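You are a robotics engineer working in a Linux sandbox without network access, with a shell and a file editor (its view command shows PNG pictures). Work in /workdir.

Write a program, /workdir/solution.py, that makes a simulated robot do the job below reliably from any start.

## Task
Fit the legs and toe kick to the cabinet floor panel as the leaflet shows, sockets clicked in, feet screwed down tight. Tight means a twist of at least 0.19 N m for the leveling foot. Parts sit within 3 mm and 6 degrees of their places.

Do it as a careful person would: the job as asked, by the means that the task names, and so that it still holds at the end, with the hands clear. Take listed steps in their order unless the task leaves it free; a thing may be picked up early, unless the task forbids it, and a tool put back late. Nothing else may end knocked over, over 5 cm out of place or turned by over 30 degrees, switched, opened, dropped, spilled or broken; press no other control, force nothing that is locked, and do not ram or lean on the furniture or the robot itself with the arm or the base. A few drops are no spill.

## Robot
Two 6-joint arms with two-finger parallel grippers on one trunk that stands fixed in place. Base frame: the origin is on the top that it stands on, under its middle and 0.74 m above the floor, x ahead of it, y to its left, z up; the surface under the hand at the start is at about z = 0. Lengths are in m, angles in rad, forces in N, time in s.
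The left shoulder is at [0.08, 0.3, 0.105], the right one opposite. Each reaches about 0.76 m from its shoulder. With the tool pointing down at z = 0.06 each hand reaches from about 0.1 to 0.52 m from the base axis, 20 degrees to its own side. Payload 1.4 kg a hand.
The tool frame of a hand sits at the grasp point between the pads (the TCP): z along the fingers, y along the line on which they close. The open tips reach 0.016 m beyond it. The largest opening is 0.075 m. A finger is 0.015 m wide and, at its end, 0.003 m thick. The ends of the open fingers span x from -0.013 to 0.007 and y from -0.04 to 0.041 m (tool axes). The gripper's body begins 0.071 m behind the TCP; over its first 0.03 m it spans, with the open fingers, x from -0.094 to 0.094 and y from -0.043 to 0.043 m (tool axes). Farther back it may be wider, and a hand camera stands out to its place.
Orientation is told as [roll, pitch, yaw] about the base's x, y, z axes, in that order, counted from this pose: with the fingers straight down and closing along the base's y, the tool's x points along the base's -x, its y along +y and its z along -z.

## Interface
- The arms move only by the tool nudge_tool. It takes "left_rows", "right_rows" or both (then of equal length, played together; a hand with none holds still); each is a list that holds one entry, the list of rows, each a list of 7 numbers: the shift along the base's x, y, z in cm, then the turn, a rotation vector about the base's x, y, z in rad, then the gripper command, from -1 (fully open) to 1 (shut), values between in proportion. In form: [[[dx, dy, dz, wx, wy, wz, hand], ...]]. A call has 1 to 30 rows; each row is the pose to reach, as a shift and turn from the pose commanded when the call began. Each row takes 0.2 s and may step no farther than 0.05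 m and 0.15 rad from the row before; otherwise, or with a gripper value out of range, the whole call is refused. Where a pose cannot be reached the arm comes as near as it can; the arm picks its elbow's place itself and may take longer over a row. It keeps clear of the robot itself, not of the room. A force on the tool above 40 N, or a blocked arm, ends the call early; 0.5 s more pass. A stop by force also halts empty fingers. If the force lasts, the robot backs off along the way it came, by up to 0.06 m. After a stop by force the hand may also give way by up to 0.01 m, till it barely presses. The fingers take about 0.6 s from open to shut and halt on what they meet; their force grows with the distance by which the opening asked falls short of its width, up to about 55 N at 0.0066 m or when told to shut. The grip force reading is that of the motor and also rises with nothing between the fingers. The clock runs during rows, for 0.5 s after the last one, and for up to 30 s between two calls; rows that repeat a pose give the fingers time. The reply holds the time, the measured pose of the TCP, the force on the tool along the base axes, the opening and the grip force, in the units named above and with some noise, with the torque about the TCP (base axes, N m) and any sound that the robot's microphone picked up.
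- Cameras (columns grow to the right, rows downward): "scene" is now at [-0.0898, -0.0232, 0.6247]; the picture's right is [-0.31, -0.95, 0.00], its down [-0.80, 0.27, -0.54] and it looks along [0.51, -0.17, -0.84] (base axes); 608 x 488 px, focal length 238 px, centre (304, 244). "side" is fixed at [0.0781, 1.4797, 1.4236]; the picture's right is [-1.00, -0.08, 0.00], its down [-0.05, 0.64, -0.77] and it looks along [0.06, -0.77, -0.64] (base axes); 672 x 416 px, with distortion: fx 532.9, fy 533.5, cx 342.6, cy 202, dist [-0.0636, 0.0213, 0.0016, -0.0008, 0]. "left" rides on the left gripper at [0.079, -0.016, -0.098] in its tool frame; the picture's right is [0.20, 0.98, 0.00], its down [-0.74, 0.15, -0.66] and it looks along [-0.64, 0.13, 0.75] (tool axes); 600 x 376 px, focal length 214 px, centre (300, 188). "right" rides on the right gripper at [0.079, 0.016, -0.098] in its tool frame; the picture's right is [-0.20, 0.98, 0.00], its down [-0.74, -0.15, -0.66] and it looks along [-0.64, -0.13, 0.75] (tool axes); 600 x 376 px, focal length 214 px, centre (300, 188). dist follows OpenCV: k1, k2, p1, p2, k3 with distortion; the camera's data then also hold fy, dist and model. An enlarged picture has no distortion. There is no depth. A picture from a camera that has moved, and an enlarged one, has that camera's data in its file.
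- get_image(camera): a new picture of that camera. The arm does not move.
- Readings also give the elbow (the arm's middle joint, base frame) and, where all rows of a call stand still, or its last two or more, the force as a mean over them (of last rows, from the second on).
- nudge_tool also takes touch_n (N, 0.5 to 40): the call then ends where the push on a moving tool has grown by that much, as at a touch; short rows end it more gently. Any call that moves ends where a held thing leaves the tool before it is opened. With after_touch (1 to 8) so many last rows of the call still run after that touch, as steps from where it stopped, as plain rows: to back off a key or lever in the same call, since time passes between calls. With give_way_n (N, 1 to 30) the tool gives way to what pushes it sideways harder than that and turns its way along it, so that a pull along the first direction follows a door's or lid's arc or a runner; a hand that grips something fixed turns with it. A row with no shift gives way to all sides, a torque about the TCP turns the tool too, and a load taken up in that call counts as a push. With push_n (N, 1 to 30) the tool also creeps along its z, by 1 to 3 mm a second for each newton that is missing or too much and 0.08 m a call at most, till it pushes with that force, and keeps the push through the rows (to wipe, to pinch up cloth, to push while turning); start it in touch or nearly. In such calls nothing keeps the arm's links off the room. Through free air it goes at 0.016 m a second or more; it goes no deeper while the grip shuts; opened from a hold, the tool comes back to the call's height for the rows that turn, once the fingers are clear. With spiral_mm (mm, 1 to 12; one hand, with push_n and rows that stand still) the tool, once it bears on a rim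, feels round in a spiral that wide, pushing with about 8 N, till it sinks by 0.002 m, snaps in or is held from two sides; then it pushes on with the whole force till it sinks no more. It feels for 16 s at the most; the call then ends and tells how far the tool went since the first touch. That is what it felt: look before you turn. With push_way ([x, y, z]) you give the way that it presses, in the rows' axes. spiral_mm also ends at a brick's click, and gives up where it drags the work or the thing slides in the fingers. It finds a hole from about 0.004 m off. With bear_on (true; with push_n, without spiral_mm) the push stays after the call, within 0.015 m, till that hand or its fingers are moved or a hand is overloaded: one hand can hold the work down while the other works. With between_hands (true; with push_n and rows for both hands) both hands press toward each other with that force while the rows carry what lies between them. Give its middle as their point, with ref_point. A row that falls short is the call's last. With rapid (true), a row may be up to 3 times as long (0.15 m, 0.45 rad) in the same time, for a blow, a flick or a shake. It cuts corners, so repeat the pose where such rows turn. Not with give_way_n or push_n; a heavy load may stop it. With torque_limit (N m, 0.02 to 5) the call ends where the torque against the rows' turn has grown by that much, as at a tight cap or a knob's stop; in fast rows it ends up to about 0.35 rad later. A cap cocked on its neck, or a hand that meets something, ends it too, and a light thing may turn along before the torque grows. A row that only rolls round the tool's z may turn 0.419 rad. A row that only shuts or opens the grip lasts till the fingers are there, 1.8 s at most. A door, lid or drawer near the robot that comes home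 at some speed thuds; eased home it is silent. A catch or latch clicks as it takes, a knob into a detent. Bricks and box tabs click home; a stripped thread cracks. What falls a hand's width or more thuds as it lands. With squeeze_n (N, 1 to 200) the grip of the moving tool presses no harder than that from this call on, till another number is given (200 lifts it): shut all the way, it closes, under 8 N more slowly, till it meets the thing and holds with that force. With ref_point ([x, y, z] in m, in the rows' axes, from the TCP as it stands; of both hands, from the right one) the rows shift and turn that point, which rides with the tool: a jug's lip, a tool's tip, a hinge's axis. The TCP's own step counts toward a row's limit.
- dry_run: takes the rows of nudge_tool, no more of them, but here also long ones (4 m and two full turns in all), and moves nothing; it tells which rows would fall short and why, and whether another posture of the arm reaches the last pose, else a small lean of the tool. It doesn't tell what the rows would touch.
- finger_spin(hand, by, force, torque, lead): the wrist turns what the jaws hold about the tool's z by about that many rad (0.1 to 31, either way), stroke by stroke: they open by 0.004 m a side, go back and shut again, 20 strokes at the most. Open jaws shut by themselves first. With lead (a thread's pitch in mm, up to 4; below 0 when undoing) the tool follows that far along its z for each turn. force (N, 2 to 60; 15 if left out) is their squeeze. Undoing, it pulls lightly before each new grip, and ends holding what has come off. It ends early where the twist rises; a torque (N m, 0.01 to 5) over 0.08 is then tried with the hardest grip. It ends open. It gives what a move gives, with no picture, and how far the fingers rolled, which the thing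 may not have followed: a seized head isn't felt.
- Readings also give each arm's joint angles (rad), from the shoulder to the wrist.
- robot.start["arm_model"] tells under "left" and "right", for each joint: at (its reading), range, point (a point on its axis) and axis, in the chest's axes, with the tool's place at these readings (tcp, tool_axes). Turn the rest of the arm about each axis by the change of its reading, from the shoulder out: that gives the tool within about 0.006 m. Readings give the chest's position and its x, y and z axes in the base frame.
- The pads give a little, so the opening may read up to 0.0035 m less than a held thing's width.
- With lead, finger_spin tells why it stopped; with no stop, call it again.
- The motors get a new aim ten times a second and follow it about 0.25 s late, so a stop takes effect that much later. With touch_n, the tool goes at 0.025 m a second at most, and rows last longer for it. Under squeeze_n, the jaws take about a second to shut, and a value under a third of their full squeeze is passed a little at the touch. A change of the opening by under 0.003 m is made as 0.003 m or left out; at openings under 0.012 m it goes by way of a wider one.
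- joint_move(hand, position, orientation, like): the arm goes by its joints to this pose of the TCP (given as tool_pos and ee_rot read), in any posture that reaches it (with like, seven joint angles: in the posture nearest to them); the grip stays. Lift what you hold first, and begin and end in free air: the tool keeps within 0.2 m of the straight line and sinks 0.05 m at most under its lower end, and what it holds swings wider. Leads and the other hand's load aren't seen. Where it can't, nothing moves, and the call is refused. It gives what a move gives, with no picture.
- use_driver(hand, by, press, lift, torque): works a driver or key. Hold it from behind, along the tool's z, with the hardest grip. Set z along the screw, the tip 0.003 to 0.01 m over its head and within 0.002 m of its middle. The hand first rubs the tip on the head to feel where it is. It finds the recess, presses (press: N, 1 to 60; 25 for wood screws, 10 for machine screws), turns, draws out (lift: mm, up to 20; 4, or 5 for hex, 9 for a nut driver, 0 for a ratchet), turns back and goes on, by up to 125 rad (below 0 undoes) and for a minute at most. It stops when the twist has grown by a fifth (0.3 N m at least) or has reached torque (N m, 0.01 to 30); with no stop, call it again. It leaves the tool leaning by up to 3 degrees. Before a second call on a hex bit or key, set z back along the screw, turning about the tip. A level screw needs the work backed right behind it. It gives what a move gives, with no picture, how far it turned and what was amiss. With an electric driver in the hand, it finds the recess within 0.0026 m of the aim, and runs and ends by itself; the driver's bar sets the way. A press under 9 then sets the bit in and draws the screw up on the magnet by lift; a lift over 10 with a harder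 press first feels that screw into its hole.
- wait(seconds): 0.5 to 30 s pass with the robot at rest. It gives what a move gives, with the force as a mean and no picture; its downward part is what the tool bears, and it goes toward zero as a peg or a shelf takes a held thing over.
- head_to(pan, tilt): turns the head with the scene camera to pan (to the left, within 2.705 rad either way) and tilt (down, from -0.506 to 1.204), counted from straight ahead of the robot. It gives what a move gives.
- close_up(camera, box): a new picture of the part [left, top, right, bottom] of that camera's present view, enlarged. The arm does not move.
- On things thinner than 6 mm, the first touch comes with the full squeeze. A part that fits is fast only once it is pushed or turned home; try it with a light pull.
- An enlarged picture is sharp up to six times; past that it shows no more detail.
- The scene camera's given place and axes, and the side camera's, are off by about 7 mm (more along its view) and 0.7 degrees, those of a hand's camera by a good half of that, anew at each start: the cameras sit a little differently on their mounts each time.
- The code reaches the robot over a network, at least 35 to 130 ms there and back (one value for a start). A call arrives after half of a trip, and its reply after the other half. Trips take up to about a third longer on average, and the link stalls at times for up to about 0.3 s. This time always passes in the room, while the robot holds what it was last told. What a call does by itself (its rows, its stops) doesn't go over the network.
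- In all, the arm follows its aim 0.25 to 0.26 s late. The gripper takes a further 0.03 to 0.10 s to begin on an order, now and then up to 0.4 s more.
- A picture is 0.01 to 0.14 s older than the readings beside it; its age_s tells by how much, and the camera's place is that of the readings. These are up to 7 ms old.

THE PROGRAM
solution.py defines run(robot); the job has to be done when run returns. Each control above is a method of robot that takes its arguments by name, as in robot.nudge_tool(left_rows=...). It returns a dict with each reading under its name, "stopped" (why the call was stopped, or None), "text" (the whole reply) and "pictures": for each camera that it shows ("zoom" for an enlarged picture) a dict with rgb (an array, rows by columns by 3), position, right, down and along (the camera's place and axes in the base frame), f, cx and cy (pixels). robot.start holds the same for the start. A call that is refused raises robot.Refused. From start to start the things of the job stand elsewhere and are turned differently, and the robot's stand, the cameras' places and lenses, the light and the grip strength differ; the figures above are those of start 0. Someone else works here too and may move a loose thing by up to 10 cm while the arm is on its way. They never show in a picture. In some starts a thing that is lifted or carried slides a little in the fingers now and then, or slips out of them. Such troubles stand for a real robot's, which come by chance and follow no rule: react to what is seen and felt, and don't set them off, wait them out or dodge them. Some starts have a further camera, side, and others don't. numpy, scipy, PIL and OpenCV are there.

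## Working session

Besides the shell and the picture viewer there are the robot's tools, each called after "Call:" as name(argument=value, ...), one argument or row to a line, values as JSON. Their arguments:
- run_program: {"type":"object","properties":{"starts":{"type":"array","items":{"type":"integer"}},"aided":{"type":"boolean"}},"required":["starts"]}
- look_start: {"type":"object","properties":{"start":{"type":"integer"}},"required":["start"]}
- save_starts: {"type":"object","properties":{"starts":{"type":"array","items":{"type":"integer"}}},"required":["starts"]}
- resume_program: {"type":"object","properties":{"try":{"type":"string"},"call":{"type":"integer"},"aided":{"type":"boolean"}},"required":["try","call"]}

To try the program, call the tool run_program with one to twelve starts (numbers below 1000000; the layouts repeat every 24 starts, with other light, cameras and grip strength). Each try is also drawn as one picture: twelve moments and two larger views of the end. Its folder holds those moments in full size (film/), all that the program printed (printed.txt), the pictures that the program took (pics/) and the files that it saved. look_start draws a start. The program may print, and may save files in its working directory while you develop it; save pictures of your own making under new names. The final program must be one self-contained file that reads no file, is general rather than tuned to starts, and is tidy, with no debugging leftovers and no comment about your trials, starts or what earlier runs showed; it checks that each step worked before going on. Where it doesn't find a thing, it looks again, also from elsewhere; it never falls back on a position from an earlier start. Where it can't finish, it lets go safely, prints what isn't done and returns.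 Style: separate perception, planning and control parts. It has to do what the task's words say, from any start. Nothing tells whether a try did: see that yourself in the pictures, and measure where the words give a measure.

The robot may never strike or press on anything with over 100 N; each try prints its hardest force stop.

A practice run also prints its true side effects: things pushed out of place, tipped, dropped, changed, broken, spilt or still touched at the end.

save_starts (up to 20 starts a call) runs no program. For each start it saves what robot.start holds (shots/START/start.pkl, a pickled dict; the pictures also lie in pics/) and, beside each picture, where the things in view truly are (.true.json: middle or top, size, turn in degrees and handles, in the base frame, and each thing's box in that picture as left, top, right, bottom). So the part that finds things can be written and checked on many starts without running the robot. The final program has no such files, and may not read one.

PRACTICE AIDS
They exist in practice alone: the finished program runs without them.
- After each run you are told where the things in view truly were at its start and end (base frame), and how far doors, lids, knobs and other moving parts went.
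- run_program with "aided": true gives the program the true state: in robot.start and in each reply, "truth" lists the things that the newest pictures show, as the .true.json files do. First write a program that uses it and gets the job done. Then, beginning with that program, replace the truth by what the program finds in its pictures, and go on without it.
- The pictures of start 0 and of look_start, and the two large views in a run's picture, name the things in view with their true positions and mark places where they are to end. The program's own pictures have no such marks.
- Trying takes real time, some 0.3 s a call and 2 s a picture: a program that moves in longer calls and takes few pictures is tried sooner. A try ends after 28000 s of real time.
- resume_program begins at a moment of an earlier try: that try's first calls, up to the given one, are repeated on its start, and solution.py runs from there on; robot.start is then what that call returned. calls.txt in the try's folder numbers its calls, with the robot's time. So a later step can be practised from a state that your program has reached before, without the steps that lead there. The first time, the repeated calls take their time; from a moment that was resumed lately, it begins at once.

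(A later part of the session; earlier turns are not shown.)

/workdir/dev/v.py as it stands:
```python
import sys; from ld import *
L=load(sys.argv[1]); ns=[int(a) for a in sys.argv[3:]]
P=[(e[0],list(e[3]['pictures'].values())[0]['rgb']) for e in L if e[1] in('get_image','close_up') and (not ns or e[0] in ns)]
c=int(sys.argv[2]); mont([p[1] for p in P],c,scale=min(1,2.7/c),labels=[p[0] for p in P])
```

Call:
run_program(
  starts=[230,233,234,235,236,237,238,239,240,241,242,275],
)

```text
start 230: the program ran to its end; ended at 1413 s after 880 calls; force stops 0; side effects: none; picture: runs/085_start230/film.png
truly, at the start (base frame, m): leg post middle [0.21, -0.425, 0.057], turned -90.0 degrees; leg post middle [0.28, -0.425, 0.057], turned -90.0 degrees; leg post middle [0.35, -0.425, 0.057], turned -90.0 degrees; leg post middle [0.42, -0.425, 0.057], turned -90.0 degrees; kick board clip middle [0.422, 0.165, 0.015], turned -64.0 degrees; kick board clip middle [0.453, 0.268, 0.015], turned -117.0 degrees; toe kick board middle [0.365, 0.08, 0.042], turned 0.0 degrees; leg socket middle [0.116, 0.038, 0.019], turned -128.0 degrees; leveling foot middle [0.197, -0.497, 0.02], turned -94.0 degrees; leg socket middle [0.175, 0.164, 0.019], turned -82.0 degrees; leveling foot middle [0.206, -0.611, 0.02], turned -104.0 degrees; leg socket middle [0.294, 0.154, 0.019], turned -79.0 degrees; leveling foot middle [0.4, -0.548, 0.02], turned -96.0 degrees; leg socket middle [0.302, 0.283, 0.019], turned -74.0 degrees; leveling foot middle [0.31, -0.568, 0.02], turned -78.0 degrees; screw box middle [0.358, -0.891, 0.238], turned -86.0 degrees
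truly, at the end (base frame, m): leg post middle [0.225, -0.305, 0.075], turned -31.0 degrees; leg post middle [0.224, -0.035, 0.075], turned 27.0 degrees; leg post middle [0.354, -0.305, 0.075], turned -28.0 degrees; leg post middle [0.355, -0.035, 0.075], turned -28.0 degrees; kick board clip middle [0.369, -0.305, 0.038], turned -90.0 degrees; kick board clip middle [0.369, -0.035, 0.038], turned -91.0 degrees; toe kick board middle [0.399, -0.171, 0.062], turned 90.0 degrees; leg socket middle [0.224, -0.305, 0.027], turned -154.0 degrees; leveling foot middle [0.355, -0.035, 0.124], turned 28.0 degrees; leg socket middle [0.354, -0.305, 0.027], turned 148.0 degrees; leveling foot middle [0.225, -0.305, 0.124], turned -104.0 degrees; leg socket middle [0.224, -0.035, 0.027], turned -150.0 degrees; leveling foot middle [0.354, -0.305, 0.124], turned -116.0 degrees; leg socket middle [0.354, -0.035, 0.027], turned -92.0 degrees; leveling foot middle [0.224, -0.035, 0.124], turned -39.0 degrees; cabinet floor panel middle [0.299, -0.17, 0.009], turned -90.0 degrees
Setback: stopped in row 4 (left hand): the held thing left the tool; the commanded pose is now the 
Setback: the kick board clip doesn't sit in its place
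All parts are fitted and the feet are tight.

start 233: the program ran to its end; ended at 1547 s after 908 calls; force stops 0; side effects: none; picture: runs/085_start233/film.png
truly, at the start (base frame, m): leg post middle [0.21, -0.425, 0.057], turned -90.0 degrees; leg post middle [0.28, -0.425, 0.057], turned -90.0 degrees; leg post middle [0.35, -0.425, 0.057], turned -90.0 degrees; leg post middle [0.42, -0.425, 0.057], turned -90.0 degrees; kick board clip middle [0.395, 0.156, 0.015], turned -97.0 degrees; kick board clip middle [0.392, 0.267, 0.015], turned -59.0 degrees; toe kick board middle [0.358, 0.081, 0.042], turned 0.0 degrees; leg socket middle [0.103, 0.127, 0.019], turned -85.0 degrees; leveling foot middle [0.092, -0.483, 0.02], turned -65.0 degrees; leg socket middle [0.159, 0.225, 0.019], turned -58.0 degrees; leveling foot middle [0.205, -0.631, 0.02], turned -114.0 degrees; leg socket middle [0.293, 0.163, 0.019], turned -74.0 degrees; leveling foot middle [0.3, -0.506, 0.02], turned -72.0 degrees; leg socket middle [0.263, 0.275, 0.019], turned -44.0 degrees; leveling foot middle [0.334, -0.632, 0.02], turned -37.0 degrees; screw box middle [0.358, -0.891, 0.238], turned -86.0 degrees
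truly, at the end (base frame, m): leg post middle [0.224, -0.304, 0.075], turned -29.0 degrees; leg post middle [0.225, -0.035, 0.075], turned 29.0 degrees; leg post middle [0.355, -0.305, 0.075], turned -88.0 degrees; leg post middle [0.355, -0.035, 0.075], turned -26.0 degrees; kick board clip middle [0.37, -0.305, 0.038], turned -90.0 degrees; kick board clip middle [0.369, -0.035, 0.038], turned -90.0 degrees; toe kick board middle [0.4, -0.169, 0.062], turned 90.0 degrees; leg socket middle [0.355, -0.305, 0.027], turned 89.0 degrees; leveling foot middle [0.224, -0.304, 0.124], turned 75.0 degrees; leg socket middle [0.225, -0.305, 0.027], turned 90.0 degrees; leveling foot middle [0.225, -0.035, 0.124], turned -46.0 degrees; leg socket middle [0.225, -0.035, 0.027], turned -150.0 degrees; leveling foot middle [0.355, -0.035, 0.124], turned 76.0 degrees; leg socket middle [0.355, -0.035, 0.027], turned -30.0 degrees; leveling foot middle [0.355, -0.305, 0.124], turned -35.0 degrees; cabinet floor panel middle [0.3, -0.17, 0.009], turned -90.0 degrees
Setback: the kick board clip is not where it was
Setback: the toe kick board doesn't sit in its place
All parts are fitted and the feet are tight.

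start 234: the program ran to its end; ended at 1482 s after 924 calls; force stops 0; side effects: none; picture: runs/085_start234/film.png
truly, at the start (base frame, m): leg post middle [0.16, -0.475, 0.057], turned -90.0 degrees; leg post middle [0.23, -0.475, 0.057], turned -90.0 degrees; leg post middle [0.3, -0.475, 0.057], turned -90.0 degrees; leg post middle [0.37, -0.475, 0.057], turned -90.0 degrees; kick board clip middle [0.358, 0.113, 0.015], turned -115.0 degrees; kick board clip middle [0.411, 0.21, 0.015], turned -103.0 degrees; toe kick board middle [0.315, 0.03, 0.042], turned 0.0 degrees; leg socket middle [0.147, 0.112, 0.019], turned -76.0 degrees; leveling foot middle [0.103, -0.56, 0.02], turned -127.0 degrees; leg socket middle [0.053, 0.12, 0.019], turned -115.0 degrees; leveling foot middle [0.147, -0.65, 0.02], turned -85.0 degrees; leg socket middle [0.248, 0.111, 0.019], turned -66.0 degrees; leveling foot middle [0.344, -0.592, 0.02], turned -68.0 degrees; leg socket middle [0.243, 0.192, 0.019], turned -82.0 degrees; leveling foot middle [0.221, -0.677, 0.02], turned -84.0 degrees; cabinet base leaflet middle [0.551, -0.255, 0.133], turned -95.0 degrees
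truly, at the end (base frame, m): leg post middle [0.175, -0.355, 0.075], turned -94.0 degrees; leg post middle [0.305, -0.085, 0.075], turned -27.0 degrees; leg post middle [0.175, -0.085, 0.075], turned 27.0 degrees; leg post middle [0.305, -0.355, 0.075], turned -88.0 degrees; kick board clip middle [0.319, -0.355, 0.038], turned -90.0 degrees; kick board clip middle [0.319, -0.085, 0.038], turned -90.0 degrees; toe kick board middle [0.35, -0.22, 0.062], turned 90.0 degrees; leg socket middle [0.304, -0.085, 0.027], turned -90.0 degrees; leveling foot middle [0.175, -0.355, 0.124], turned 9.0 degrees; leg socket middle [0.175, -0.355, 0.027], turned -90.0 degrees; leveling foot middle [0.175, -0.085, 0.124], turned 4.0 degrees; leg socket middle [0.305, -0.355, 0.027], turned -91.0 degrees; leveling foot middle [0.305, -0.085, 0.124], turned 51.0 degrees; leg socket middle [0.174, -0.085, 0.027], turned -151.0 degrees; leveling foot middle [0.305, -0.355, 0.124], turned -50.0 degrees; cabinet floor panel middle [0.249, -0.22, 0.009], turned -90.0 degrees
Setback: no hand can do this with the leg post
Setback: the toe kick board doesn't sit in its place
All parts are fitted and the feet are tight.

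start 235: the program ran to its end; ended at 1451 s after 894 calls; force stops 0; side effects: none; picture: runs/085_start235/film.png
truly, at the start (base frame, m): leg post middle [0.21, -0.425, 0.057], turned -90.0 degrees; leg post middle [0.28, -0.425, 0.057], turned -90.0 degrees; leg post middle [0.35, -0.425, 0.057], turned -90.0 degrees; leg post middle [0.42, -0.425, 0.057], turned -90.0 degrees; kick board clip middle [0.383, 0.165, 0.015], turned -85.0 degrees; kick board clip middle [0.512, 0.181, 0.015], turned -62.0 degrees; toe kick board middle [0.365, 0.08, 0.042], turned 0.0 degrees; leg socket middle [0.113, 0.142, 0.019], turned -79.0 degrees; leveling foot middle [0.129, -0.51, 0.02], turned -110.0 degrees; leg socket middle [0.159, 0.227, 0.019], turned -53.0 degrees; leveling foot middle [0.17, -0.633, 0.02], turned -88.0 degrees; leg socket middle [0.292, 0.165, 0.019], turned -68.0 degrees; leveling foot middle [0.321, -0.508, 0.02], turned -81.0 degrees; leg socket middle [0.256, 0.298, 0.019], turned -45.0 degrees; leveling foot middle [0.245, -0.632, 0.02], turned -96.0 degrees; screw box middle [0.358, -0.891, 0.238], turned -86.0 degrees
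truly, at the end (base frame, m): leg post middle [0.225, -0.305, 0.075], turned 25.0 degrees; leg post middle [0.224, -0.035, 0.075], turned -33.0 degrees; leg post middle [0.355, -0.305, 0.075], turned -88.0 degrees; leg post middle [0.355, -0.035, 0.075], turned -29.0 degrees; kick board clip middle [0.369, -0.034, 0.038], turned -90.0 degrees; kick board clip middle [0.37, -0.305, 0.038], turned -90.0 degrees; toe kick board middle [0.4, -0.169, 0.062], turned 90.0 degrees; leg socket middle [0.355, -0.305, 0.027], turned 90.0 degrees; leveling foot middle [0.225, -0.305, 0.124], turned 28.0 degrees; leg socket middle [0.225, -0.305, 0.027], turned -32.0 degrees; leveling foot middle [0.224, -0.035, 0.124], turned -28.0 degrees; leg socket middle [0.224, -0.035, 0.027], turned -90.0 degrees; leveling foot middle [0.355, -0.035, 0.124], turned 34.0 degrees; leg socket middle [0.354, -0.035, 0.027], turned -151.0 degrees; leveling foot middle [0.355, -0.305, 0.124], turned -91.0 degrees; cabinet floor panel middle [0.3, -0.17, 0.009], turned -90.0 degrees
All parts are fitted and the feet are tight.

start 236: the program ran to its end; ended at 1442 s after 895 calls; force stops 0; side effects: none; picture: runs/085_start236/film.png
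truly, at the start (base frame, m): leg post middle [0.16, -0.475, 0.057], turned -90.0 degrees; leg post middle [0.23, -0.475, 0.057], turned -90.0 degrees; leg post middle [0.3, -0.475, 0.057], turned -90.0 degrees; leg post middle [0.37, -0.475, 0.057], turned -90.0 degrees; kick board clip middle [0.37, 0.11, 0.015], turned -72.0 degrees; kick board clip middle [0.4, 0.235, 0.015], turned -104.0 degrees; toe kick board middle [0.315, 0.03, 0.042], turned 0.0 degrees; leg socket middle [0.032, 0.094, 0.019], turned -111.0 degrees; leveling foot middle [0.125, -0.563, 0.02], turned -98.0 degrees; leg socket middle [0.15, 0.24, 0.019], turned -77.0 degrees; leveling foot middle [0.041, -0.634, 0.02], turned -103.0 degrees; leg socket middle [0.236, 0.106, 0.019], turned -74.0 degrees; leveling foot middle [0.348, -0.583, 0.02], turned -77.0 degrees; leg socket middle [0.147, 0.126, 0.019], turned -48.0 degrees; leveling foot middle [0.233, -0.651, 0.02], turned -33.0 degrees; cabinet base leaflet middle [0.57, -0.233, 0.133], turned -92.0 degrees
truly, at the end (base frame, m): leg post middle [0.174, -0.355, 0.075], turned -28.0 degrees; leg post middle [0.175, -0.085, 0.075], turned 26.0 degrees; leg post middle [0.305, -0.355, 0.075], turned -87.0 degrees; leg post middle [0.305, -0.085, 0.075], turned -27.0 degrees; kick board clip middle [0.32, -0.085, 0.038], turned -90.0 degrees; kick board clip middle [0.32, -0.355, 0.038], turned -90.0 degrees; toe kick board middle [0.35, -0.22, 0.062], turned 90.0 degrees; leg socket middle [0.305, -0.355, 0.027], turned -31.0 degrees; leveling foot middle [0.175, -0.085, 0.124], turned 21.0 degrees; leg socket middle [0.175, -0.085, 0.027], turned -93.0 degrees; leveling foot middle [0.174, -0.355, 0.124], turned 2.0 degrees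; leg socket middle [0.175, -0.355, 0.027], turned 31.0 degrees; leveling foot middle [0.306, -0.085, 0.124], turned 10.0 degrees; leg socket middle [0.305, -0.085, 0.027], turned -91.0 degrees; leveling foot middle [0.305, -0.355, 0.124], turned -42.0 degrees; cabinet floor panel middle [0.25, -0.22, 0.009], turned -90.0 degrees
Setback: the leg socket is not where it was
All parts are fitted and the feet are tight.

start 237: the program ran to its end; ended at 1460 s after 869 calls; force stops 0; side effects: none; picture: runs/085_start237/film.png
truly, at the start (base frame, m): leg post middle [0.21, -0.425, 0.057], turned -90.0 degrees; leg post middle [0.28, -0.425, 0.057], turned -90.0 degrees; leg post middle [0.35, -0.425, 0.057], turned -90.0 degrees; leg post middle [0.42, -0.425, 0.057], turned -90.0 degrees; kick board clip middle [0.385, 0.166, 0.015], turned -123.0 degrees; kick board clip middle [0.386, 0.273, 0.015], turned -110.0 degrees; toe kick board middle [0.365, 0.08, 0.042], turned 0.0 degrees; leg socket middle [0.124, 0.049, 0.019], turned -74.0 degrees; leveling foot middle [0.121, -0.454, 0.02], turned -79.0 degrees; leg socket middle [0.174, 0.184, 0.019], turned -100.0 degrees; leveling foot middle [0.098, -0.595, 0.02], turned -83.0 degrees; leg socket middle [0.288, 0.16, 0.019], turned -79.0 degrees; leveling foot middle [0.389, -0.535, 0.02], turned -53.0 degrees; leg socket middle [0.289, 0.272, 0.019], turned -29.0 degrees; leveling foot middle [0.223, -0.539, 0.02], turned -43.0 degrees; cabinet floor panel middle [0.3, -0.17, 0.009], turned -90.0 degrees
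truly, at the end (base frame, m): leg post middle [0.225, -0.305, 0.075], turned -34.0 degrees; leg post middle [0.225, -0.035, 0.075], turned -30.0 degrees; leg post middle [0.355, -0.305, 0.075], turned -87.0 degrees; leg post middle [0.355, -0.035, 0.075], turned -27.0 degrees; kick board clip middle [0.37, -0.305, 0.038], turned -90.0 degrees; kick board clip middle [0.37, -0.035, 0.038], turned -90.0 degrees; toe kick board middle [0.4, -0.17, 0.062], turned 90.0 degrees; leg socket middle [0.355, -0.305, 0.027], turned -150.0 degrees; leveling foot middle [0.225, -0.305, 0.124], turned -58.0 degrees; leg socket middle [0.225, -0.035, 0.027], turned -150.0 degrees; leveling foot middle [0.225, -0.035, 0.124], turned -8.0 degrees; leg socket middle [0.225, -0.305, 0.027], turned 147.0 degrees; leveling foot middle [0.355, -0.035, 0.124], turned 50.0 degrees; leg socket middle [0.355, -0.035, 0.027], turned -89.0 degrees; leveling foot middle [0.355, -0.305, 0.124], turned -57.0 degrees; cabinet floor panel middle [0.3, -0.17, 0.009], turned -90.0 degrees
Setback: the leg socket is not where it was
Setback: the toe kick board doesn't sit in its place
All parts are fitted and the feet are tight.

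start 238: the program ran to its end; ended at 1436 s after 896 calls; force stops 0; side effects: none; picture: runs/085_start238/film.png
truly, at the start (base frame, m): leg post middle [0.21, -0.425, 0.057], turned -90.0 degrees; leg post middle [0.28, -0.425, 0.057], turned -90.0 degrees; leg post middle [0.35, -0.425, 0.057], turned -90.0 degrees; leg post middle [0.42, -0.425, 0.057], turned -90.0 degrees; kick board clip middle [0.443, 0.16, 0.015], turned -68.0 degrees; kick board clip middle [0.402, 0.253, 0.015], turned -117.0 degrees; toe kick board middle [0.365, 0.08, 0.042], turned 0.0 degrees; leg socket middle [0.099, 0.079, 0.019], turned -68.0 degrees; leveling foot middle [0.141, -0.493, 0.02], turned -99.0 degrees; leg socket middle [0.158, 0.208, 0.019], turned -102.0 degrees; leveling foot middle [0.188, -0.616, 0.02], turned -72.0 degrees; leg socket middle [0.294, 0.158, 0.019], turned -85.0 degrees; leveling foot middle [0.292, -0.508, 0.02], turned -77.0 degrees; leg socket middle [0.264, 0.241, 0.019], turned -58.0 degrees; leveling foot middle [0.389, -0.548, 0.02], turned -57.0 degrees; screw box middle [0.358, -0.891, 0.238], turned -86.0 degrees
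truly, at the end (base frame, m): leg post middle [0.224, -0.305, 0.075], turned -44.0 degrees; leg post middle [0.224, -0.035, 0.075], turned -34.0 degrees; leg post middle [0.354, -0.305, 0.075], turned -87.0 degrees; leg post middle [0.355, -0.035, 0.075], turned -27.0 degrees; kick board clip middle [0.369, -0.306, 0.038], turned -90.0 degrees; kick board clip middle [0.369, -0.036, 0.038], turned -91.0 degrees; toe kick board middle [0.399, -0.17, 0.062], turned 90.0 degrees; leg socket middle [0.354, -0.305, 0.027], turned -31.0 degrees; leveling foot middle [0.224, -0.305, 0.124], turned 27.0 degrees; leg socket middle [0.224, -0.035, 0.027], turned -90.0 degrees; leveling foot middle [0.224, -0.035, 0.124], turned -24.0 degrees; leg socket middle [0.224, -0.305, 0.027], turned 80.0 degrees; leveling foot middle [0.355, -0.035, 0.124], turned 36.0 degrees; leg socket middle [0.354, -0.035, 0.027], turned -91.0 degrees; leveling foot middle [0.354, -0.305, 0.124], turned -82.0 degrees; cabinet floor panel middle [0.299, -0.17, 0.009], turned -90.0 degrees
Setback: the leg socket is not where it was
All parts are fitted and the feet are tight.

start 239: the simulator could not run this start; take another

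start 240: the program ran to its end; ended at 1428 s after 733 calls; force stops 0; side effects: none; picture: runs/085_start240/film.png
truly, at the start (base frame, m): leg post middle [0.21, -0.425, 0.057], turned -90.0 degrees; leg post middle [0.28, -0.425, 0.057], turned -90.0 degrees; leg post middle [0.35, -0.425, 0.057], turned -90.0 degrees; leg post middle [0.42, -0.425, 0.057], turned -90.0 degrees; kick board clip middle [0.378, 0.135, 0.015], turned -83.0 degrees; kick board clip middle [0.415, 0.277, 0.015], turned -80.0 degrees; toe kick board middle [0.365, 0.08, 0.042], turned 0.0 degrees; leg socket middle [0.184, 0.14, 0.019], turned -96.0 degrees; leveling foot middle [0.099, -0.442, 0.02], turned -119.0 degrees; leg socket middle [0.146, 0.218, 0.019], turned -83.0 degrees; leveling foot middle [0.138, -0.596, 0.02], turned -50.0 degrees; leg socket middle [0.268, 0.155, 0.019], turned -68.0 degrees; leveling foot middle [0.275, -0.509, 0.02], turned -80.0 degrees; leg socket middle [0.248, 0.296, 0.019], turned -22.0 degrees; leveling foot middle [0.387, -0.517, 0.02], turned -59.0 degrees; screw box middle [0.358, -0.891, 0.238], turned -86.0 degrees
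truly, at the end (base frame, m): leg post middle [0.225, -0.305, 0.075], turned -91.0 degrees; leg post middle [0.225, -0.035, 0.075], turned -32.0 degrees; leg post middle [0.355, -0.304, 0.075], turned -90.0 degrees; leg post middle [0.355, -0.035, 0.075], turned -29.0 degrees; kick board clip middle [0.369, -0.304, 0.037], turned -90.0 degrees; kick board clip middle [0.369, -0.034, 0.037], turned -90.0 degrees; toe kick board middle [0.343, 0.037, 0.041], turned 8.0 degrees; leg socket middle [0.355, -0.305, 0.027], turned 150.0 degrees; leveling foot middle [0.099, -0.442, 0.02], turned -119.0 degrees; leg socket middle [0.225, -0.305, 0.027], turned -151.0 degrees; leveling foot middle [0.138, -0.596, 0.02], turned -50.0 degrees; leg socket middle [0.225, -0.035, 0.027], turned -92.0 degrees; leveling foot middle [0.275, -0.509, 0.02], turned -80.0 degrees; leg socket middle [0.355, -0.035, 0.027], turned -150.0 degrees; leveling foot middle [0.387, -0.517, 0.02], turned -59.0 degrees; cabinet floor panel middle [0.3, -0.17, 0.009], turned -90.0 degrees
Setback: stopped in row 4 (right hand): the held thing left the tool; the commanded pose is now the
Setback: the toe kick board can't be found
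Setback: no hand can do this with the toe kick board
Setback: the toe kick board is not where it was
Setback: the toe kick board can't be found
Setback: the toe kick board can't be found
Setback: the toe kick board can't be found
Setback: the toe kick board can't be found
Setback: no hand can do this with the toe kick board
Setback: the toe kick board can't be found
Not fitted: toe kick board, leveling foot, leveling foot, leveling foot, leveling foot

start 241: the program ran to its end; ended at 1523 s after 887 calls; force stops 0; side effects: none; picture: runs/085_start241/film.png
truly, at the start (base frame, m): leg post middle [0.21, -0.425, 0.057], turned -90.0 degrees; leg post middle [0.28, -0.425, 0.057], turned -90.0 degrees; leg post middle [0.35, -0.425, 0.057], turned -90.0 degrees; leg post middle [0.42, -0.425, 0.057], turned -90.0 degrees; kick board clip middle [0.399, 0.171, 0.015], turned -74.0 degrees; kick board clip middle [0.392, 0.279, 0.015], turned -89.0 degrees; toe kick board middle [0.365, 0.08, 0.042], turned 0.0 degrees; leg socket middle [0.149, 0.159, 0.019], turned -90.0 degrees; leveling foot middle [0.113, -0.508, 0.02], turned -76.0 degrees; leg socket middle [0.195, 0.249, 0.019], turned -96.0 degrees; leveling foot middle [0.109, -0.594, 0.02], turned -56.0 degrees; leg socket middle [0.285, 0.158, 0.019], turned -79.0 degrees; leveling foot middle [0.378, -0.549, 0.02], turned -77.0 degrees; leg socket middle [0.289, 0.273, 0.019], turned -31.0 degrees; leveling foot middle [0.264, -0.51, 0.02], turned -72.0 degrees; screw box middle [0.358, -0.891, 0.238], turned -86.0 degrees
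truly, at the end (base frame, m): leg post middle [0.225, -0.305, 0.075], turned -33.0 degrees; leg post middle [0.225, -0.035, 0.075], turned -32.0 degrees; leg post middle [0.355, -0.034, 0.075], turned -31.0 degrees; leg post middle [0.355, -0.305, 0.075], turned -87.0 degrees; kick board clip middle [0.37, -0.305, 0.038], turned -90.0 degrees; kick board clip middle [0.37, -0.035, 0.038], turned -90.0 degrees; toe kick board middle [0.4, -0.17, 0.062], turned 90.0 degrees; leg socket middle [0.225, -0.035, 0.027], turned -150.0 degrees; leveling foot middle [0.225, -0.305, 0.124], turned 57.0 degrees; leg socket middle [0.225, -0.305, 0.027], turned 151.0 degrees; leveling foot middle [0.225, -0.035, 0.124], turned 43.0 degrees; leg socket middle [0.355, -0.305, 0.027], turned 149.0 degrees; leveling foot middle [0.355, -0.034, 0.124], turned 14.0 degrees; leg socket middle [0.355, -0.035, 0.027], turned -91.0 degrees; leveling foot middle [0.355, -0.305, 0.124], turned 32.0 degrees; cabinet floor panel middle [0.3, -0.17, 0.009], turned -90.0 degrees
Setback: the leg socket is not where it was
Setback: the toe kick board doesn't sit in its place
All parts are fitted and the feet are tight.

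start 242: the program ran to its end; ended at 1541 s after 956 calls; force stops 0; side effects: none; picture: runs/085_start242/film.png
truly, at the start (base frame, m): leg post middle [0.16, -0.475, 0.057], turned -90.0 degrees; leg post middle [0.23, -0.475, 0.057], turned -90.0 degrees; leg post middle [0.3, -0.475, 0.057], turned -90.0 degrees; leg post middle [0.37, -0.475, 0.057], turned -90.0 degrees; kick board clip middle [0.434, 0.118, 0.015], turned -74.0 degrees; kick board clip middle [0.231, 0.242, 0.015], turned -77.0 degrees; toe kick board middle [0.315, 0.03, 0.042], turned 0.0 degrees; leg socket middle [0.113, 0.096, 0.019], turned -97.0 degrees; leveling foot middle [0.045, -0.485, 0.02], turned -121.0 degrees; leg socket middle [0.022, 0.151, 0.019], turned -116.0 degrees; leveling foot middle [0.152, -0.672, 0.02], turned -84.0 degrees; leg socket middle [0.225, 0.104, 0.019], turned -74.0 degrees; leveling foot middle [0.363, -0.554, 0.02], turned -78.0 degrees; leg socket middle [0.134, 0.194, 0.019], turned -41.0 degrees; leveling foot middle [0.195, -0.59, 0.02], turned -73.0 degrees; cabinet base leaflet middle [0.557, -0.327, 0.133], turned -92.0 degrees
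truly, at the end (base frame, m): leg post middle [0.175, -0.354, 0.075], turned -94.0 degrees; leg post middle [0.176, -0.084, 0.075], turned 27.0 degrees; leg post middle [0.305, -0.355, 0.075], turned -87.0 degrees; leg post middle [0.306, -0.085, 0.075], turned -28.0 degrees; kick board clip middle [0.32, -0.085, 0.038], turned -90.0 degrees; kick board clip middle [0.319, -0.355, 0.038], turned -90.0 degrees; toe kick board middle [0.35, -0.218, 0.062], turned 90.0 degrees; leg socket middle [0.305, -0.355, 0.027], turned -151.0 degrees; leveling foot middle [0.175, -0.354, 0.124], turned 39.0 degrees; leg socket middle [0.174, -0.354, 0.027], turned 148.0 degrees; leveling foot middle [0.176, -0.084, 0.124], turned 33.0 degrees; leg socket middle [0.306, -0.085, 0.027], turned -91.0 degrees; leveling foot middle [0.306, -0.085, 0.124], turned 78.0 degrees; leg socket middle [0.176, -0.084, 0.027], turned -31.0 degrees; leveling foot middle [0.305, -0.355, 0.124], turned -84.0 degrees; cabinet floor panel middle [0.25, -0.22, 0.009], turned -90.0 degrees
Setback: the leaflet can't be found
All parts are fitted and the feet are tight.

start 275: the program ran to its end; ended at 1383 s after 826 calls; force stops 0; side effects: none; picture: runs/085_start275/film.png
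truly, at the start (base frame, m): leg post middle [0.21, -0.225, 0.057], turned -90.0 degrees; leg post middle [0.28, -0.225, 0.057], turned -90.0 degrees; leg post middle [0.35, -0.225, 0.057], turned -90.0 degrees; leg post middle [0.42, -0.225, 0.057], turned -90.0 degrees; kick board clip middle [0.356, 0.35, 0.015], turned -95.0 degrees; kick board clip middle [0.39, 0.475, 0.015], turned -87.0 degrees; toe kick board middle [0.365, 0.28, 0.042], turned 0.0 degrees; leg socket middle [0.183, 0.339, 0.019], turned -100.0 degrees; leveling foot middle [0.13, -0.222, 0.02], turned -91.0 degrees; leg socket middle [0.196, 0.488, 0.019], turned -44.0 degrees; leveling foot middle [0.206, -0.321, 0.02], turned -100.0 degrees; leg socket middle [0.27, 0.369, 0.019], turned -83.0 degrees; leveling foot middle [0.412, -0.33, 0.02], turned -113.0 degrees; leg socket middle [0.294, 0.469, 0.019], turned -59.0 degrees; leveling foot middle [0.257, -0.436, 0.02], turned -94.0 degrees; cabinet floor panel middle [0.3, 0.03, 0.009], turned -90.0 degrees
truly, at the end (base frame, m): leg post middle [0.355, 0.165, 0.075], turned -31.0 degrees; leg post middle [0.225, -0.105, 0.075], turned -30.0 degrees; leg post middle [0.355, -0.105, 0.075], turned -87.0 degrees; leg post middle [0.226, 0.165, 0.075], turned 28.0 degrees; kick board clip middle [0.37, -0.105, 0.038], turned -90.0 degrees; kick board clip middle [0.37, 0.165, 0.038], turned -89.0 degrees; toe kick board middle [0.4, 0.031, 0.062], turned -90.0 degrees; leg socket middle [0.225, -0.105, 0.027], turned 88.0 degrees; leveling foot middle [0.225, -0.105, 0.124], turned 27.0 degrees; leg socket middle [0.225, 0.165, 0.027], turned -91.0 degrees; leveling foot middle [0.226, 0.165, 0.124], turned -73.0 degrees;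 leg socket middle [0.355, -0.105, 0.027], turned -91.0 degrees; leveling foot middle [0.355, -0.105, 0.124], turned -82.0 degrees; leg socket middle [0.355, 0.165, 0.027], turned -152.0 degrees; leveling foot middle [0.355, 0.165, 0.124], turned -33.0 degrees; screw box middle [0.358, -0.691, 0.238], turned -86.0 degrees
All parts are fitted and the feet are tight.
```

View /workdir/runs/085_start240/film.png

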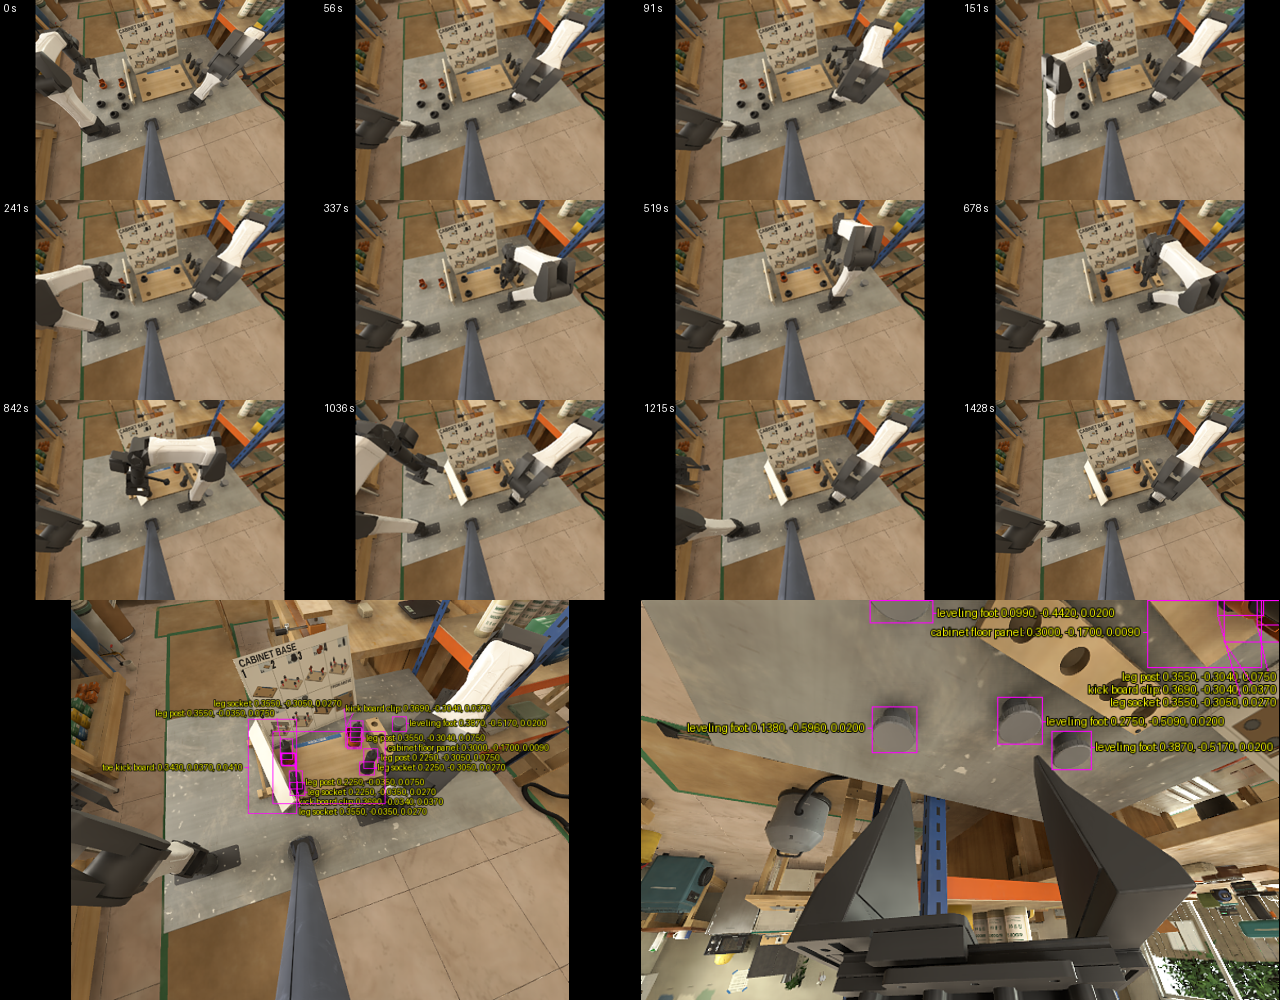

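```bash
cd /workdir; n=$(grep -n 'CARRY right toe' runs/085_start240/out.txt | head -1 | cut -d: -f1); tail -n +$n runs/085_start240/out.txt | grep -vE 'track (leg|leveling|kick board clip|floor)|missing' | cut -c1-220 | head -90
```

```text
[429 1069s] CARRY right toe kick board [0.38 0.09 0.  ] [ 0.42 -0.16  0.03] True 7.553805922604846 [ 23.51 -23.51  87.75]
[430 1071s]   move right t 692.5 tool [ 187.2 -451.1  197.4] lead [859 -56 175 -59 140 489] F [0.3, 3.0, -3.9] T [-0.1, -0.04, -0.1] w 0.0596  
[431 1075s]   move left t 697.1 tool [345.6 182.4 230. ] lead [-1611     4   -78   398  -174  1156] F [2.4, 0.5, 1.0] T [-0.04, 0.1, -0.06] w 0.0748  
[432 1076s]     track toe kick board q 0.86 n 260 s 4.5 d 0.36 [379  89   5] True 
[433 1077s]     track toe kick board q 0.72 n 93 s 2.4 d 0.36 [378  89   5] True 
[433 1077s]    end 0.0 [0.95 0.03]
[434 1079s]   move left t 699.4 tool [228.7  94.7 175.4] lead [-447 -106   12 -139   76 -642] F [2.3, -1.0, 1.1] T [-0.03, -0.06, -0.08] w 0.0748  
[435 1080s]     track toe kick board q 0.79 n 260 s 1.3 d 0.32 [378  89   4] True 
[436 1081s]     track toe kick board q 0.63 n 84 s 1.0 d 0.32 [378  89   4] True 
[436 1081s]    end 0.0 [0.86 0.27]
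[437 1085s]   move left t 704.8 tool [191.1 456.3 199.5] lead [2072   98   78 -241   99 -499] F [2.4, 1.0, 0.2] T [0.11, -0.02, -0.08] w 0.0748  
[438 1088s]   move right t 709.1 tool [360.5  72.6 149.3] lead [-1771  -893   750   231  -288  -858] F [-2.0, -3.3, -1.2] T [-0.03, 0.09, 0.1] w 0.0356  
[439 1089s]   move right t 710.0 tool [372.3  87.9 111.6] lead [ -28 -144  102  -33  -73   14] F [-7.8, -12.3, -4.7] T [0.12, 0.02, -0.01] w 0.0356  
[440 1090s]     track toe kick board q 0.79 n 189 s 2.1 d 0.19 [378  89   4] True 
[441 1092s]     track toe kick board q 0.78 n 189 s 2.7 d 0.19 [378  89   4] True 
[442 1094s]   move right t 713.5 tool [370.4  86.8  80.8] lead [  -6   21 -146  123   -7   -3] F [0.7, -0.8, 0.6] T [-0.05, 0.06, 0.01] w 0.0356  
[443 1095s]     track toe kick board q 0.75 n 202 s 3.0 d 0.17 [378  89   4] True 
[444 1098s]   move right t 716.9 tool [372.   88.1  65.8] lead [  0   2 -75  72  -1  -4] F [2.1, 4.0, 1.4] T [-0.05, 0.06, 0.0] w 0.0356  
[444 1098s] pick miss [ 0.43 -0.05  2.88  1.6  -4.12 -4.27] [-1.17 -0.84  0.08 -4.64  2.46 -1.34]
[445 1101s]   move right t 720.2 tool [372.7  89.7  65.3] lead [-2 -1  4 -2 -1  0] F [1.1, 3.4, 1.5] T [-0.07, 0.0, 0.02] w 0.0356  
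[445 1101s] pick miss [ 1.07  1.55  2.37  5.78 -5.29  0.03] [-0.42  0.24  1.74 -1.75 -0.19 -1.33]
[446 1103s]   move right t 723.4 tool [370.9  88.6  63.4] lead [ -2  -1   6 -13   2  -4] F [0.5, 2.9, 2.2] T [-0.04, 0.04, 0.01] w 0.0356  
[446 1103s] pick miss [-0.74  0.44  0.52  1.23  3.59  0.3 ] [-0.94  0.55  2.11 -1.14  1.61 -1.18]
[447 1105s]   move right t 724.5 tool [370.9  88.2  63.4] lead [ -2  -2  14 -17   0  -3] F [1.6, 2.3, 1.8] T [-0.1, 0.04, -0.07] w 0.0118  
[447 1105s] gripped 0.0118 0.012
[448 1107s]   move right t 725.9 tool [367.5  85.1 105.8] lead [  -1  -13  205 -216    2   -7] F [-5.1, -7.7, -5.4] T [0.02, -0.03, -0.01] w 0.0118  
[449 1114s]   move right t 730.0 tool [351.5  31.3 217.8] lead [ 149  371 -189   31  346  340] F [0.4, 0.5, 0.5] T [-0.05, -0.01, -0.03] w 0.0  STOP row 4 (right hand): the held thing left the tool; the commanded 
[449 1114s] SETBACK stopped in row 4 (right hand): the held thing left the tool; the commanded pose is now the measured one 
[449 1114s] LOST toe kick board 0.0
[450 1115s]   move right t 731.1 tool [351.3  31.5 217.9] lead [ 0 -1  1 -1  2  2] F [-0.2, 0.5, 1.0] T [0.02, 0.01, -0.03] w 0.0199  
[451 1119s]   move right t 735.1 tool [ 192.3 -457.9  200.9] lead [1647  681 -694 -197   17  491] F [4.5, -1.4, 1.2] T [-0.1, -0.02, -0.09] w 0.0199  
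[452 1119s]   move right t 735.9 tool [ 192.  -458.4  200.7] lead [ 0 -2  1 -1 -2  4] F [0.3, -0.7, 1.3] T [-0.02, 0.02, 0.05] w 0.0199 ANCHOR 
[453 1122s]   move left t 739.1 tool [313.5 103.9 211.1] lead [-1585  -473   437   -20    -5  -601] F [-0.7, 2.8, -3.1] T [0.0, -0.03, -0.06] w 0.0748  
[454 1123s]     seat toe kick board q 0.32 n 260 s 3.1 d 0.44 [ 417 -170   27] None 
[454 1123s]     try toe kick board q 0.75 n 260 s 5.5 d 0.78 [644 700   4] None 
[454 1124s]     try toe kick board q 0.53 n 260 s 6.2 d 0.80 [660 703   6] None 
[454 1124s]     try toe kick board q 0.65 n 260 s 2.0 d 0.68 [586 605   5] None 
[454 1124s]     try toe kick board None
[454 1124s]     try toe kick board None
[454 1124s]     try toe kick board q 0.49 n 260 s 18.5 d 0.71 [616 620   6] None 
[455 1128s]   move left t 743.9 tool [242.9  42.4 173.1] lead [-473  -18 -126   78  -27 1193] F [0.5, 0.9, -0.1] T [-0.01, 0.05, 0.02] w 0.0748  
[456 1129s]     seat toe kick board q 0.34 n 142 s 14.4 d 0.42 [ 418 -163   28] None 
[456 1129s]     try toe kick board None
[456 1129s]     try toe kick board None
[456 1129s]     try toe kick board None
[456 1129s]     try toe kick board None
[456 1129s]     try toe kick board None
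[456 1129s]     try toe kick board None
[457 1133s]   move left t 748.5 tool [156.9 146.5 179.8] lead [  246   583  -456   -96    46 -1644] F [-0.4, -2.1, 0.2] T [-0.03, -0.09, -0.07] w 0.0748  
[458 1134s]     seat toe kick board q 0.34 n 173 s 2.8 d 0.53 [ 417 -160   23] None 
[458 1135s]     try toe kick board q 0.41 n 245 s 0.5 d 0.34 [263  59   6] None 
[459 1139s]   move left t 753.5 tool [189.6 452.  196.8] lead [1833  -67  116   78  -21 1107] F [0.6, -3.4, -4.5] T [-0.09, 0.0, -0.03] w 0.0748  
[460 1141s]   move right t 755.8 tool [ 225.3 -155.1  197.4] lead [-1264    87  -124    10   137 -1219] F [1.9, -1.5, 2.0] T [-0.07, 0.08, 0.08] w 0.0745  
[461 1142s]     seat toe kick board q 0.32 n 245 s 5.0 d 0.37 [ 417 -165   25] None 
[461 1143s]     try toe kick board None
[461 1143s]     try toe kick board None
[461 1143s]     try toe kick board q 0.53 n 136 s 5.0 d 0.59 [626  98   6] None 
[461 1143s]     try toe kick board None
[461 1143s]     try toe kick board None
[461 1143s]     try toe kick board q 0.49 n 141 s 1.1 d 0.48 [498  68   5] None 
[462 1147s]   move right t 759.7 tool [ 190.3 -447.1  195.8] lead [1263  -65   88  -30 -126 1224] F [0.8, 2.4, -1.9] T [0.06, 0.01, -0.09] w 0.0745  
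[463 1149s]   move left t 762.4 tool [335.6 279.9 163.7] lead [-1087  -394   164    21   -14   196] F [-5.7, 2.0, -4.4] T [-0.07, -0.06, 0.07] w 0.0748  
[464 1150s]     seat toe kick board q 0.28 n 139 s 4.7 d 0.54 [ 417 -155   23] None 
[464 1151s]     try toe kick board q 0.59 n 260 s 7.7 d 0.38 [469 482   5] None 
[464 1151s]     try toe kick board q 0.48 n 260 s 3.0 d 0.40 [496 483   5] None 
[464 1151s]     try toe kick board q 0.50 n 260 s 4.6 d 0.46 [580 484   5] None 
[464 1151s]     try toe kick board q 0.57 n 260 s 7.0 d 0.38 [490 446   6] None 
[464 1152s]     try toe kick board q 0.59 n 260 s 6.6 d 0.38 [485 446   6] None 
[464 1152s]     try toe kick board q 0.56 n 260 s 6.9 d 0.38 [489 446   6] None 
[465 1155s]   move left t 767.0 tool [193.5 457.  200.6] lead [1083  401 -177    4   14 -172] F [1.9, 0.1, 2.2] T [0.04, 0.0, -0.09] w 0.0748  
[466 1158s]   move right t 770.8 tool [155.2 -10.2 223.4] lead [-2057  -297   326    71    63    27] F [-1.5, -5.6, -6.9] T [0.04, 0.0, 0.03] w 0.0745  
[467 1160s]     seat toe kick board q 0.32 n 93 s 5.9 d 0.41 [ 418 -180   22] None 
[467 1160s]     try toe kick board None
[467 1160s]     try toe kick board None
[467 1160s]     try toe kick board None
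[467 1161s]     try toe kick board q 0.41 n 260 s 4.4 d 0.47 [233 262   6] None 
[467 1161s] checkpoint 467 []
[468 1164s]   move right t 774.5 tool [228.8 -41.  211.5] lead [  67  278 -414  263  -91 1360] F [0.0, 4.5, 2.8] T [-0.01, 0.1, -0.06] w 0.0745  
[469 1165s]     seat toe kick board None
[469 1166s]     try toe kick board q 0.52 n 260 s 6.0 d 0.48 [304 259   5] None 
[469 1166s]     try toe kick board q 0.52 n 260 s 6.0 d 0.48 [303 259   5] None 
[469 1166s]     try toe kick board q 0.52 n 260 s 6.0 d 0.48 [305 259   6] None 
[469 1166s]     try toe kick board q 0.52 n 260 s 7.5 d 0.48 [302 260   5] None 
[469 1166s]     try toe kick board q 0.49 n 260 s 1.0 d 0.71 [569 435   7] None 
[470 1172s]   move right t 781.3 tool [ 186.2 -454.2  197.3] lead [ 1995    37    65  -338    50 -1379] F [-1.3, 4.2, -5.5] T [-0.09, -0.02, 0.07] w 0.0745  
[471 1174s]   move left t 784.2 tool [270.7 140.5 163.6] lead [-1651  -226    16   169   -19  -142] F [-0.4, 3.1, -1.8] T [-0.01, 0.07, -0.13] w 0.0748  
[472 1176s]     seat toe kick board q 0.12 n 77 s 21.3 d 0.50 [ 419 -187   35] None 
[472 1177s]     try toe kick board q 0.52 n 184 s 13.3 d 0.37 [438  93   6] None 
[472 1177s]     try toe kick board q 0.52 n 184 s 9.8 d 0.36 [437  93   6] None 
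[472 1177s]     try toe kick board q 0.47 n 174 s 6.0 d 0.32 [372  99   6] None 
```

```bash
cd /workdir && grep -l "LOST" runs/0[4-9]*/out.txt | while read f; do grep -H -B2 "LOST" $f | grep -E "STOP|LOST" | cut -c1-130; done | sed 's/runs\///; s/\/out.txt//' | awk '{print}' | cut -c1-110 | grep -B1 'LOST toe'; echo; grep -c . /dev/null; ls runs | grep -E '^0[5-9]' | wc -l; grep -l "left the tool" runs/*/printed.txt | tr '\n' ' '; cd dev; python v.py 085_start240 3 454 456 458 461 467 472
```

```text
050_start122-[492 966s]   move right t 786.8 tool [ 347.8 -215.5  117.3] lead [ -6  -1 -16  36 -23 -12] F [-1.
050_start122:[492 966s] LOST toe kick board 0.0
052_start122-[491 891s]   move right t 726.9 tool [257.  -59.2 226.6] lead [ 82  66  22 -78 188 931] F [1.4, 2
052_start122:[491 891s] LOST toe kick board 0.0
--
053_start139-[468 990s]   move right t 748.1 tool [350.   79.1 116.9] lead [   1  -50  272 -230    2   -1] F [
053_start139:[468 990s] LOST toe kick board 0.0
058_start148-[395 858s]   move right t 687.8 tool [358.5  77.  117. ] lead [  -1  -47  269 -225    1   -1] F [
058_start148:[395 858s] LOST toe kick board 0.0
--
079_start212-[436 993s]   move right t 716.8 tool [303.1  33.2 108.6] lead [  -2    1  180 -189    1   -5] F [
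079_start212:[436 993s] LOST toe kick board 0.0
--
085_start240-[449 1114s]   move right t 730.0 tool [351.5  31.3 217.8] lead [ 149  371 -189   31  346  340] F 
085_start240:[449 1114s] LOST toe kick board 0.0

0
174
runs/036_start35/printed.txt runs/037_start51/printed.txt runs/046_start1081/printed.txt runs/049_start110/printed.txt runs/050_start122/printed.txt runs/052_start122/printed.txt runs/053_start139/printed.txt runs/058_start148/printed.txt runs/059_start159/printed.txt runs/060_start171/printed.txt runs/071_start184/printed.txt runs/079_start212/printed.txt runs/079_start217/printed.txt runs/080_start230/printed.txt runs/085_start230/printed.txt runs/085_start240/printed.txt 
```

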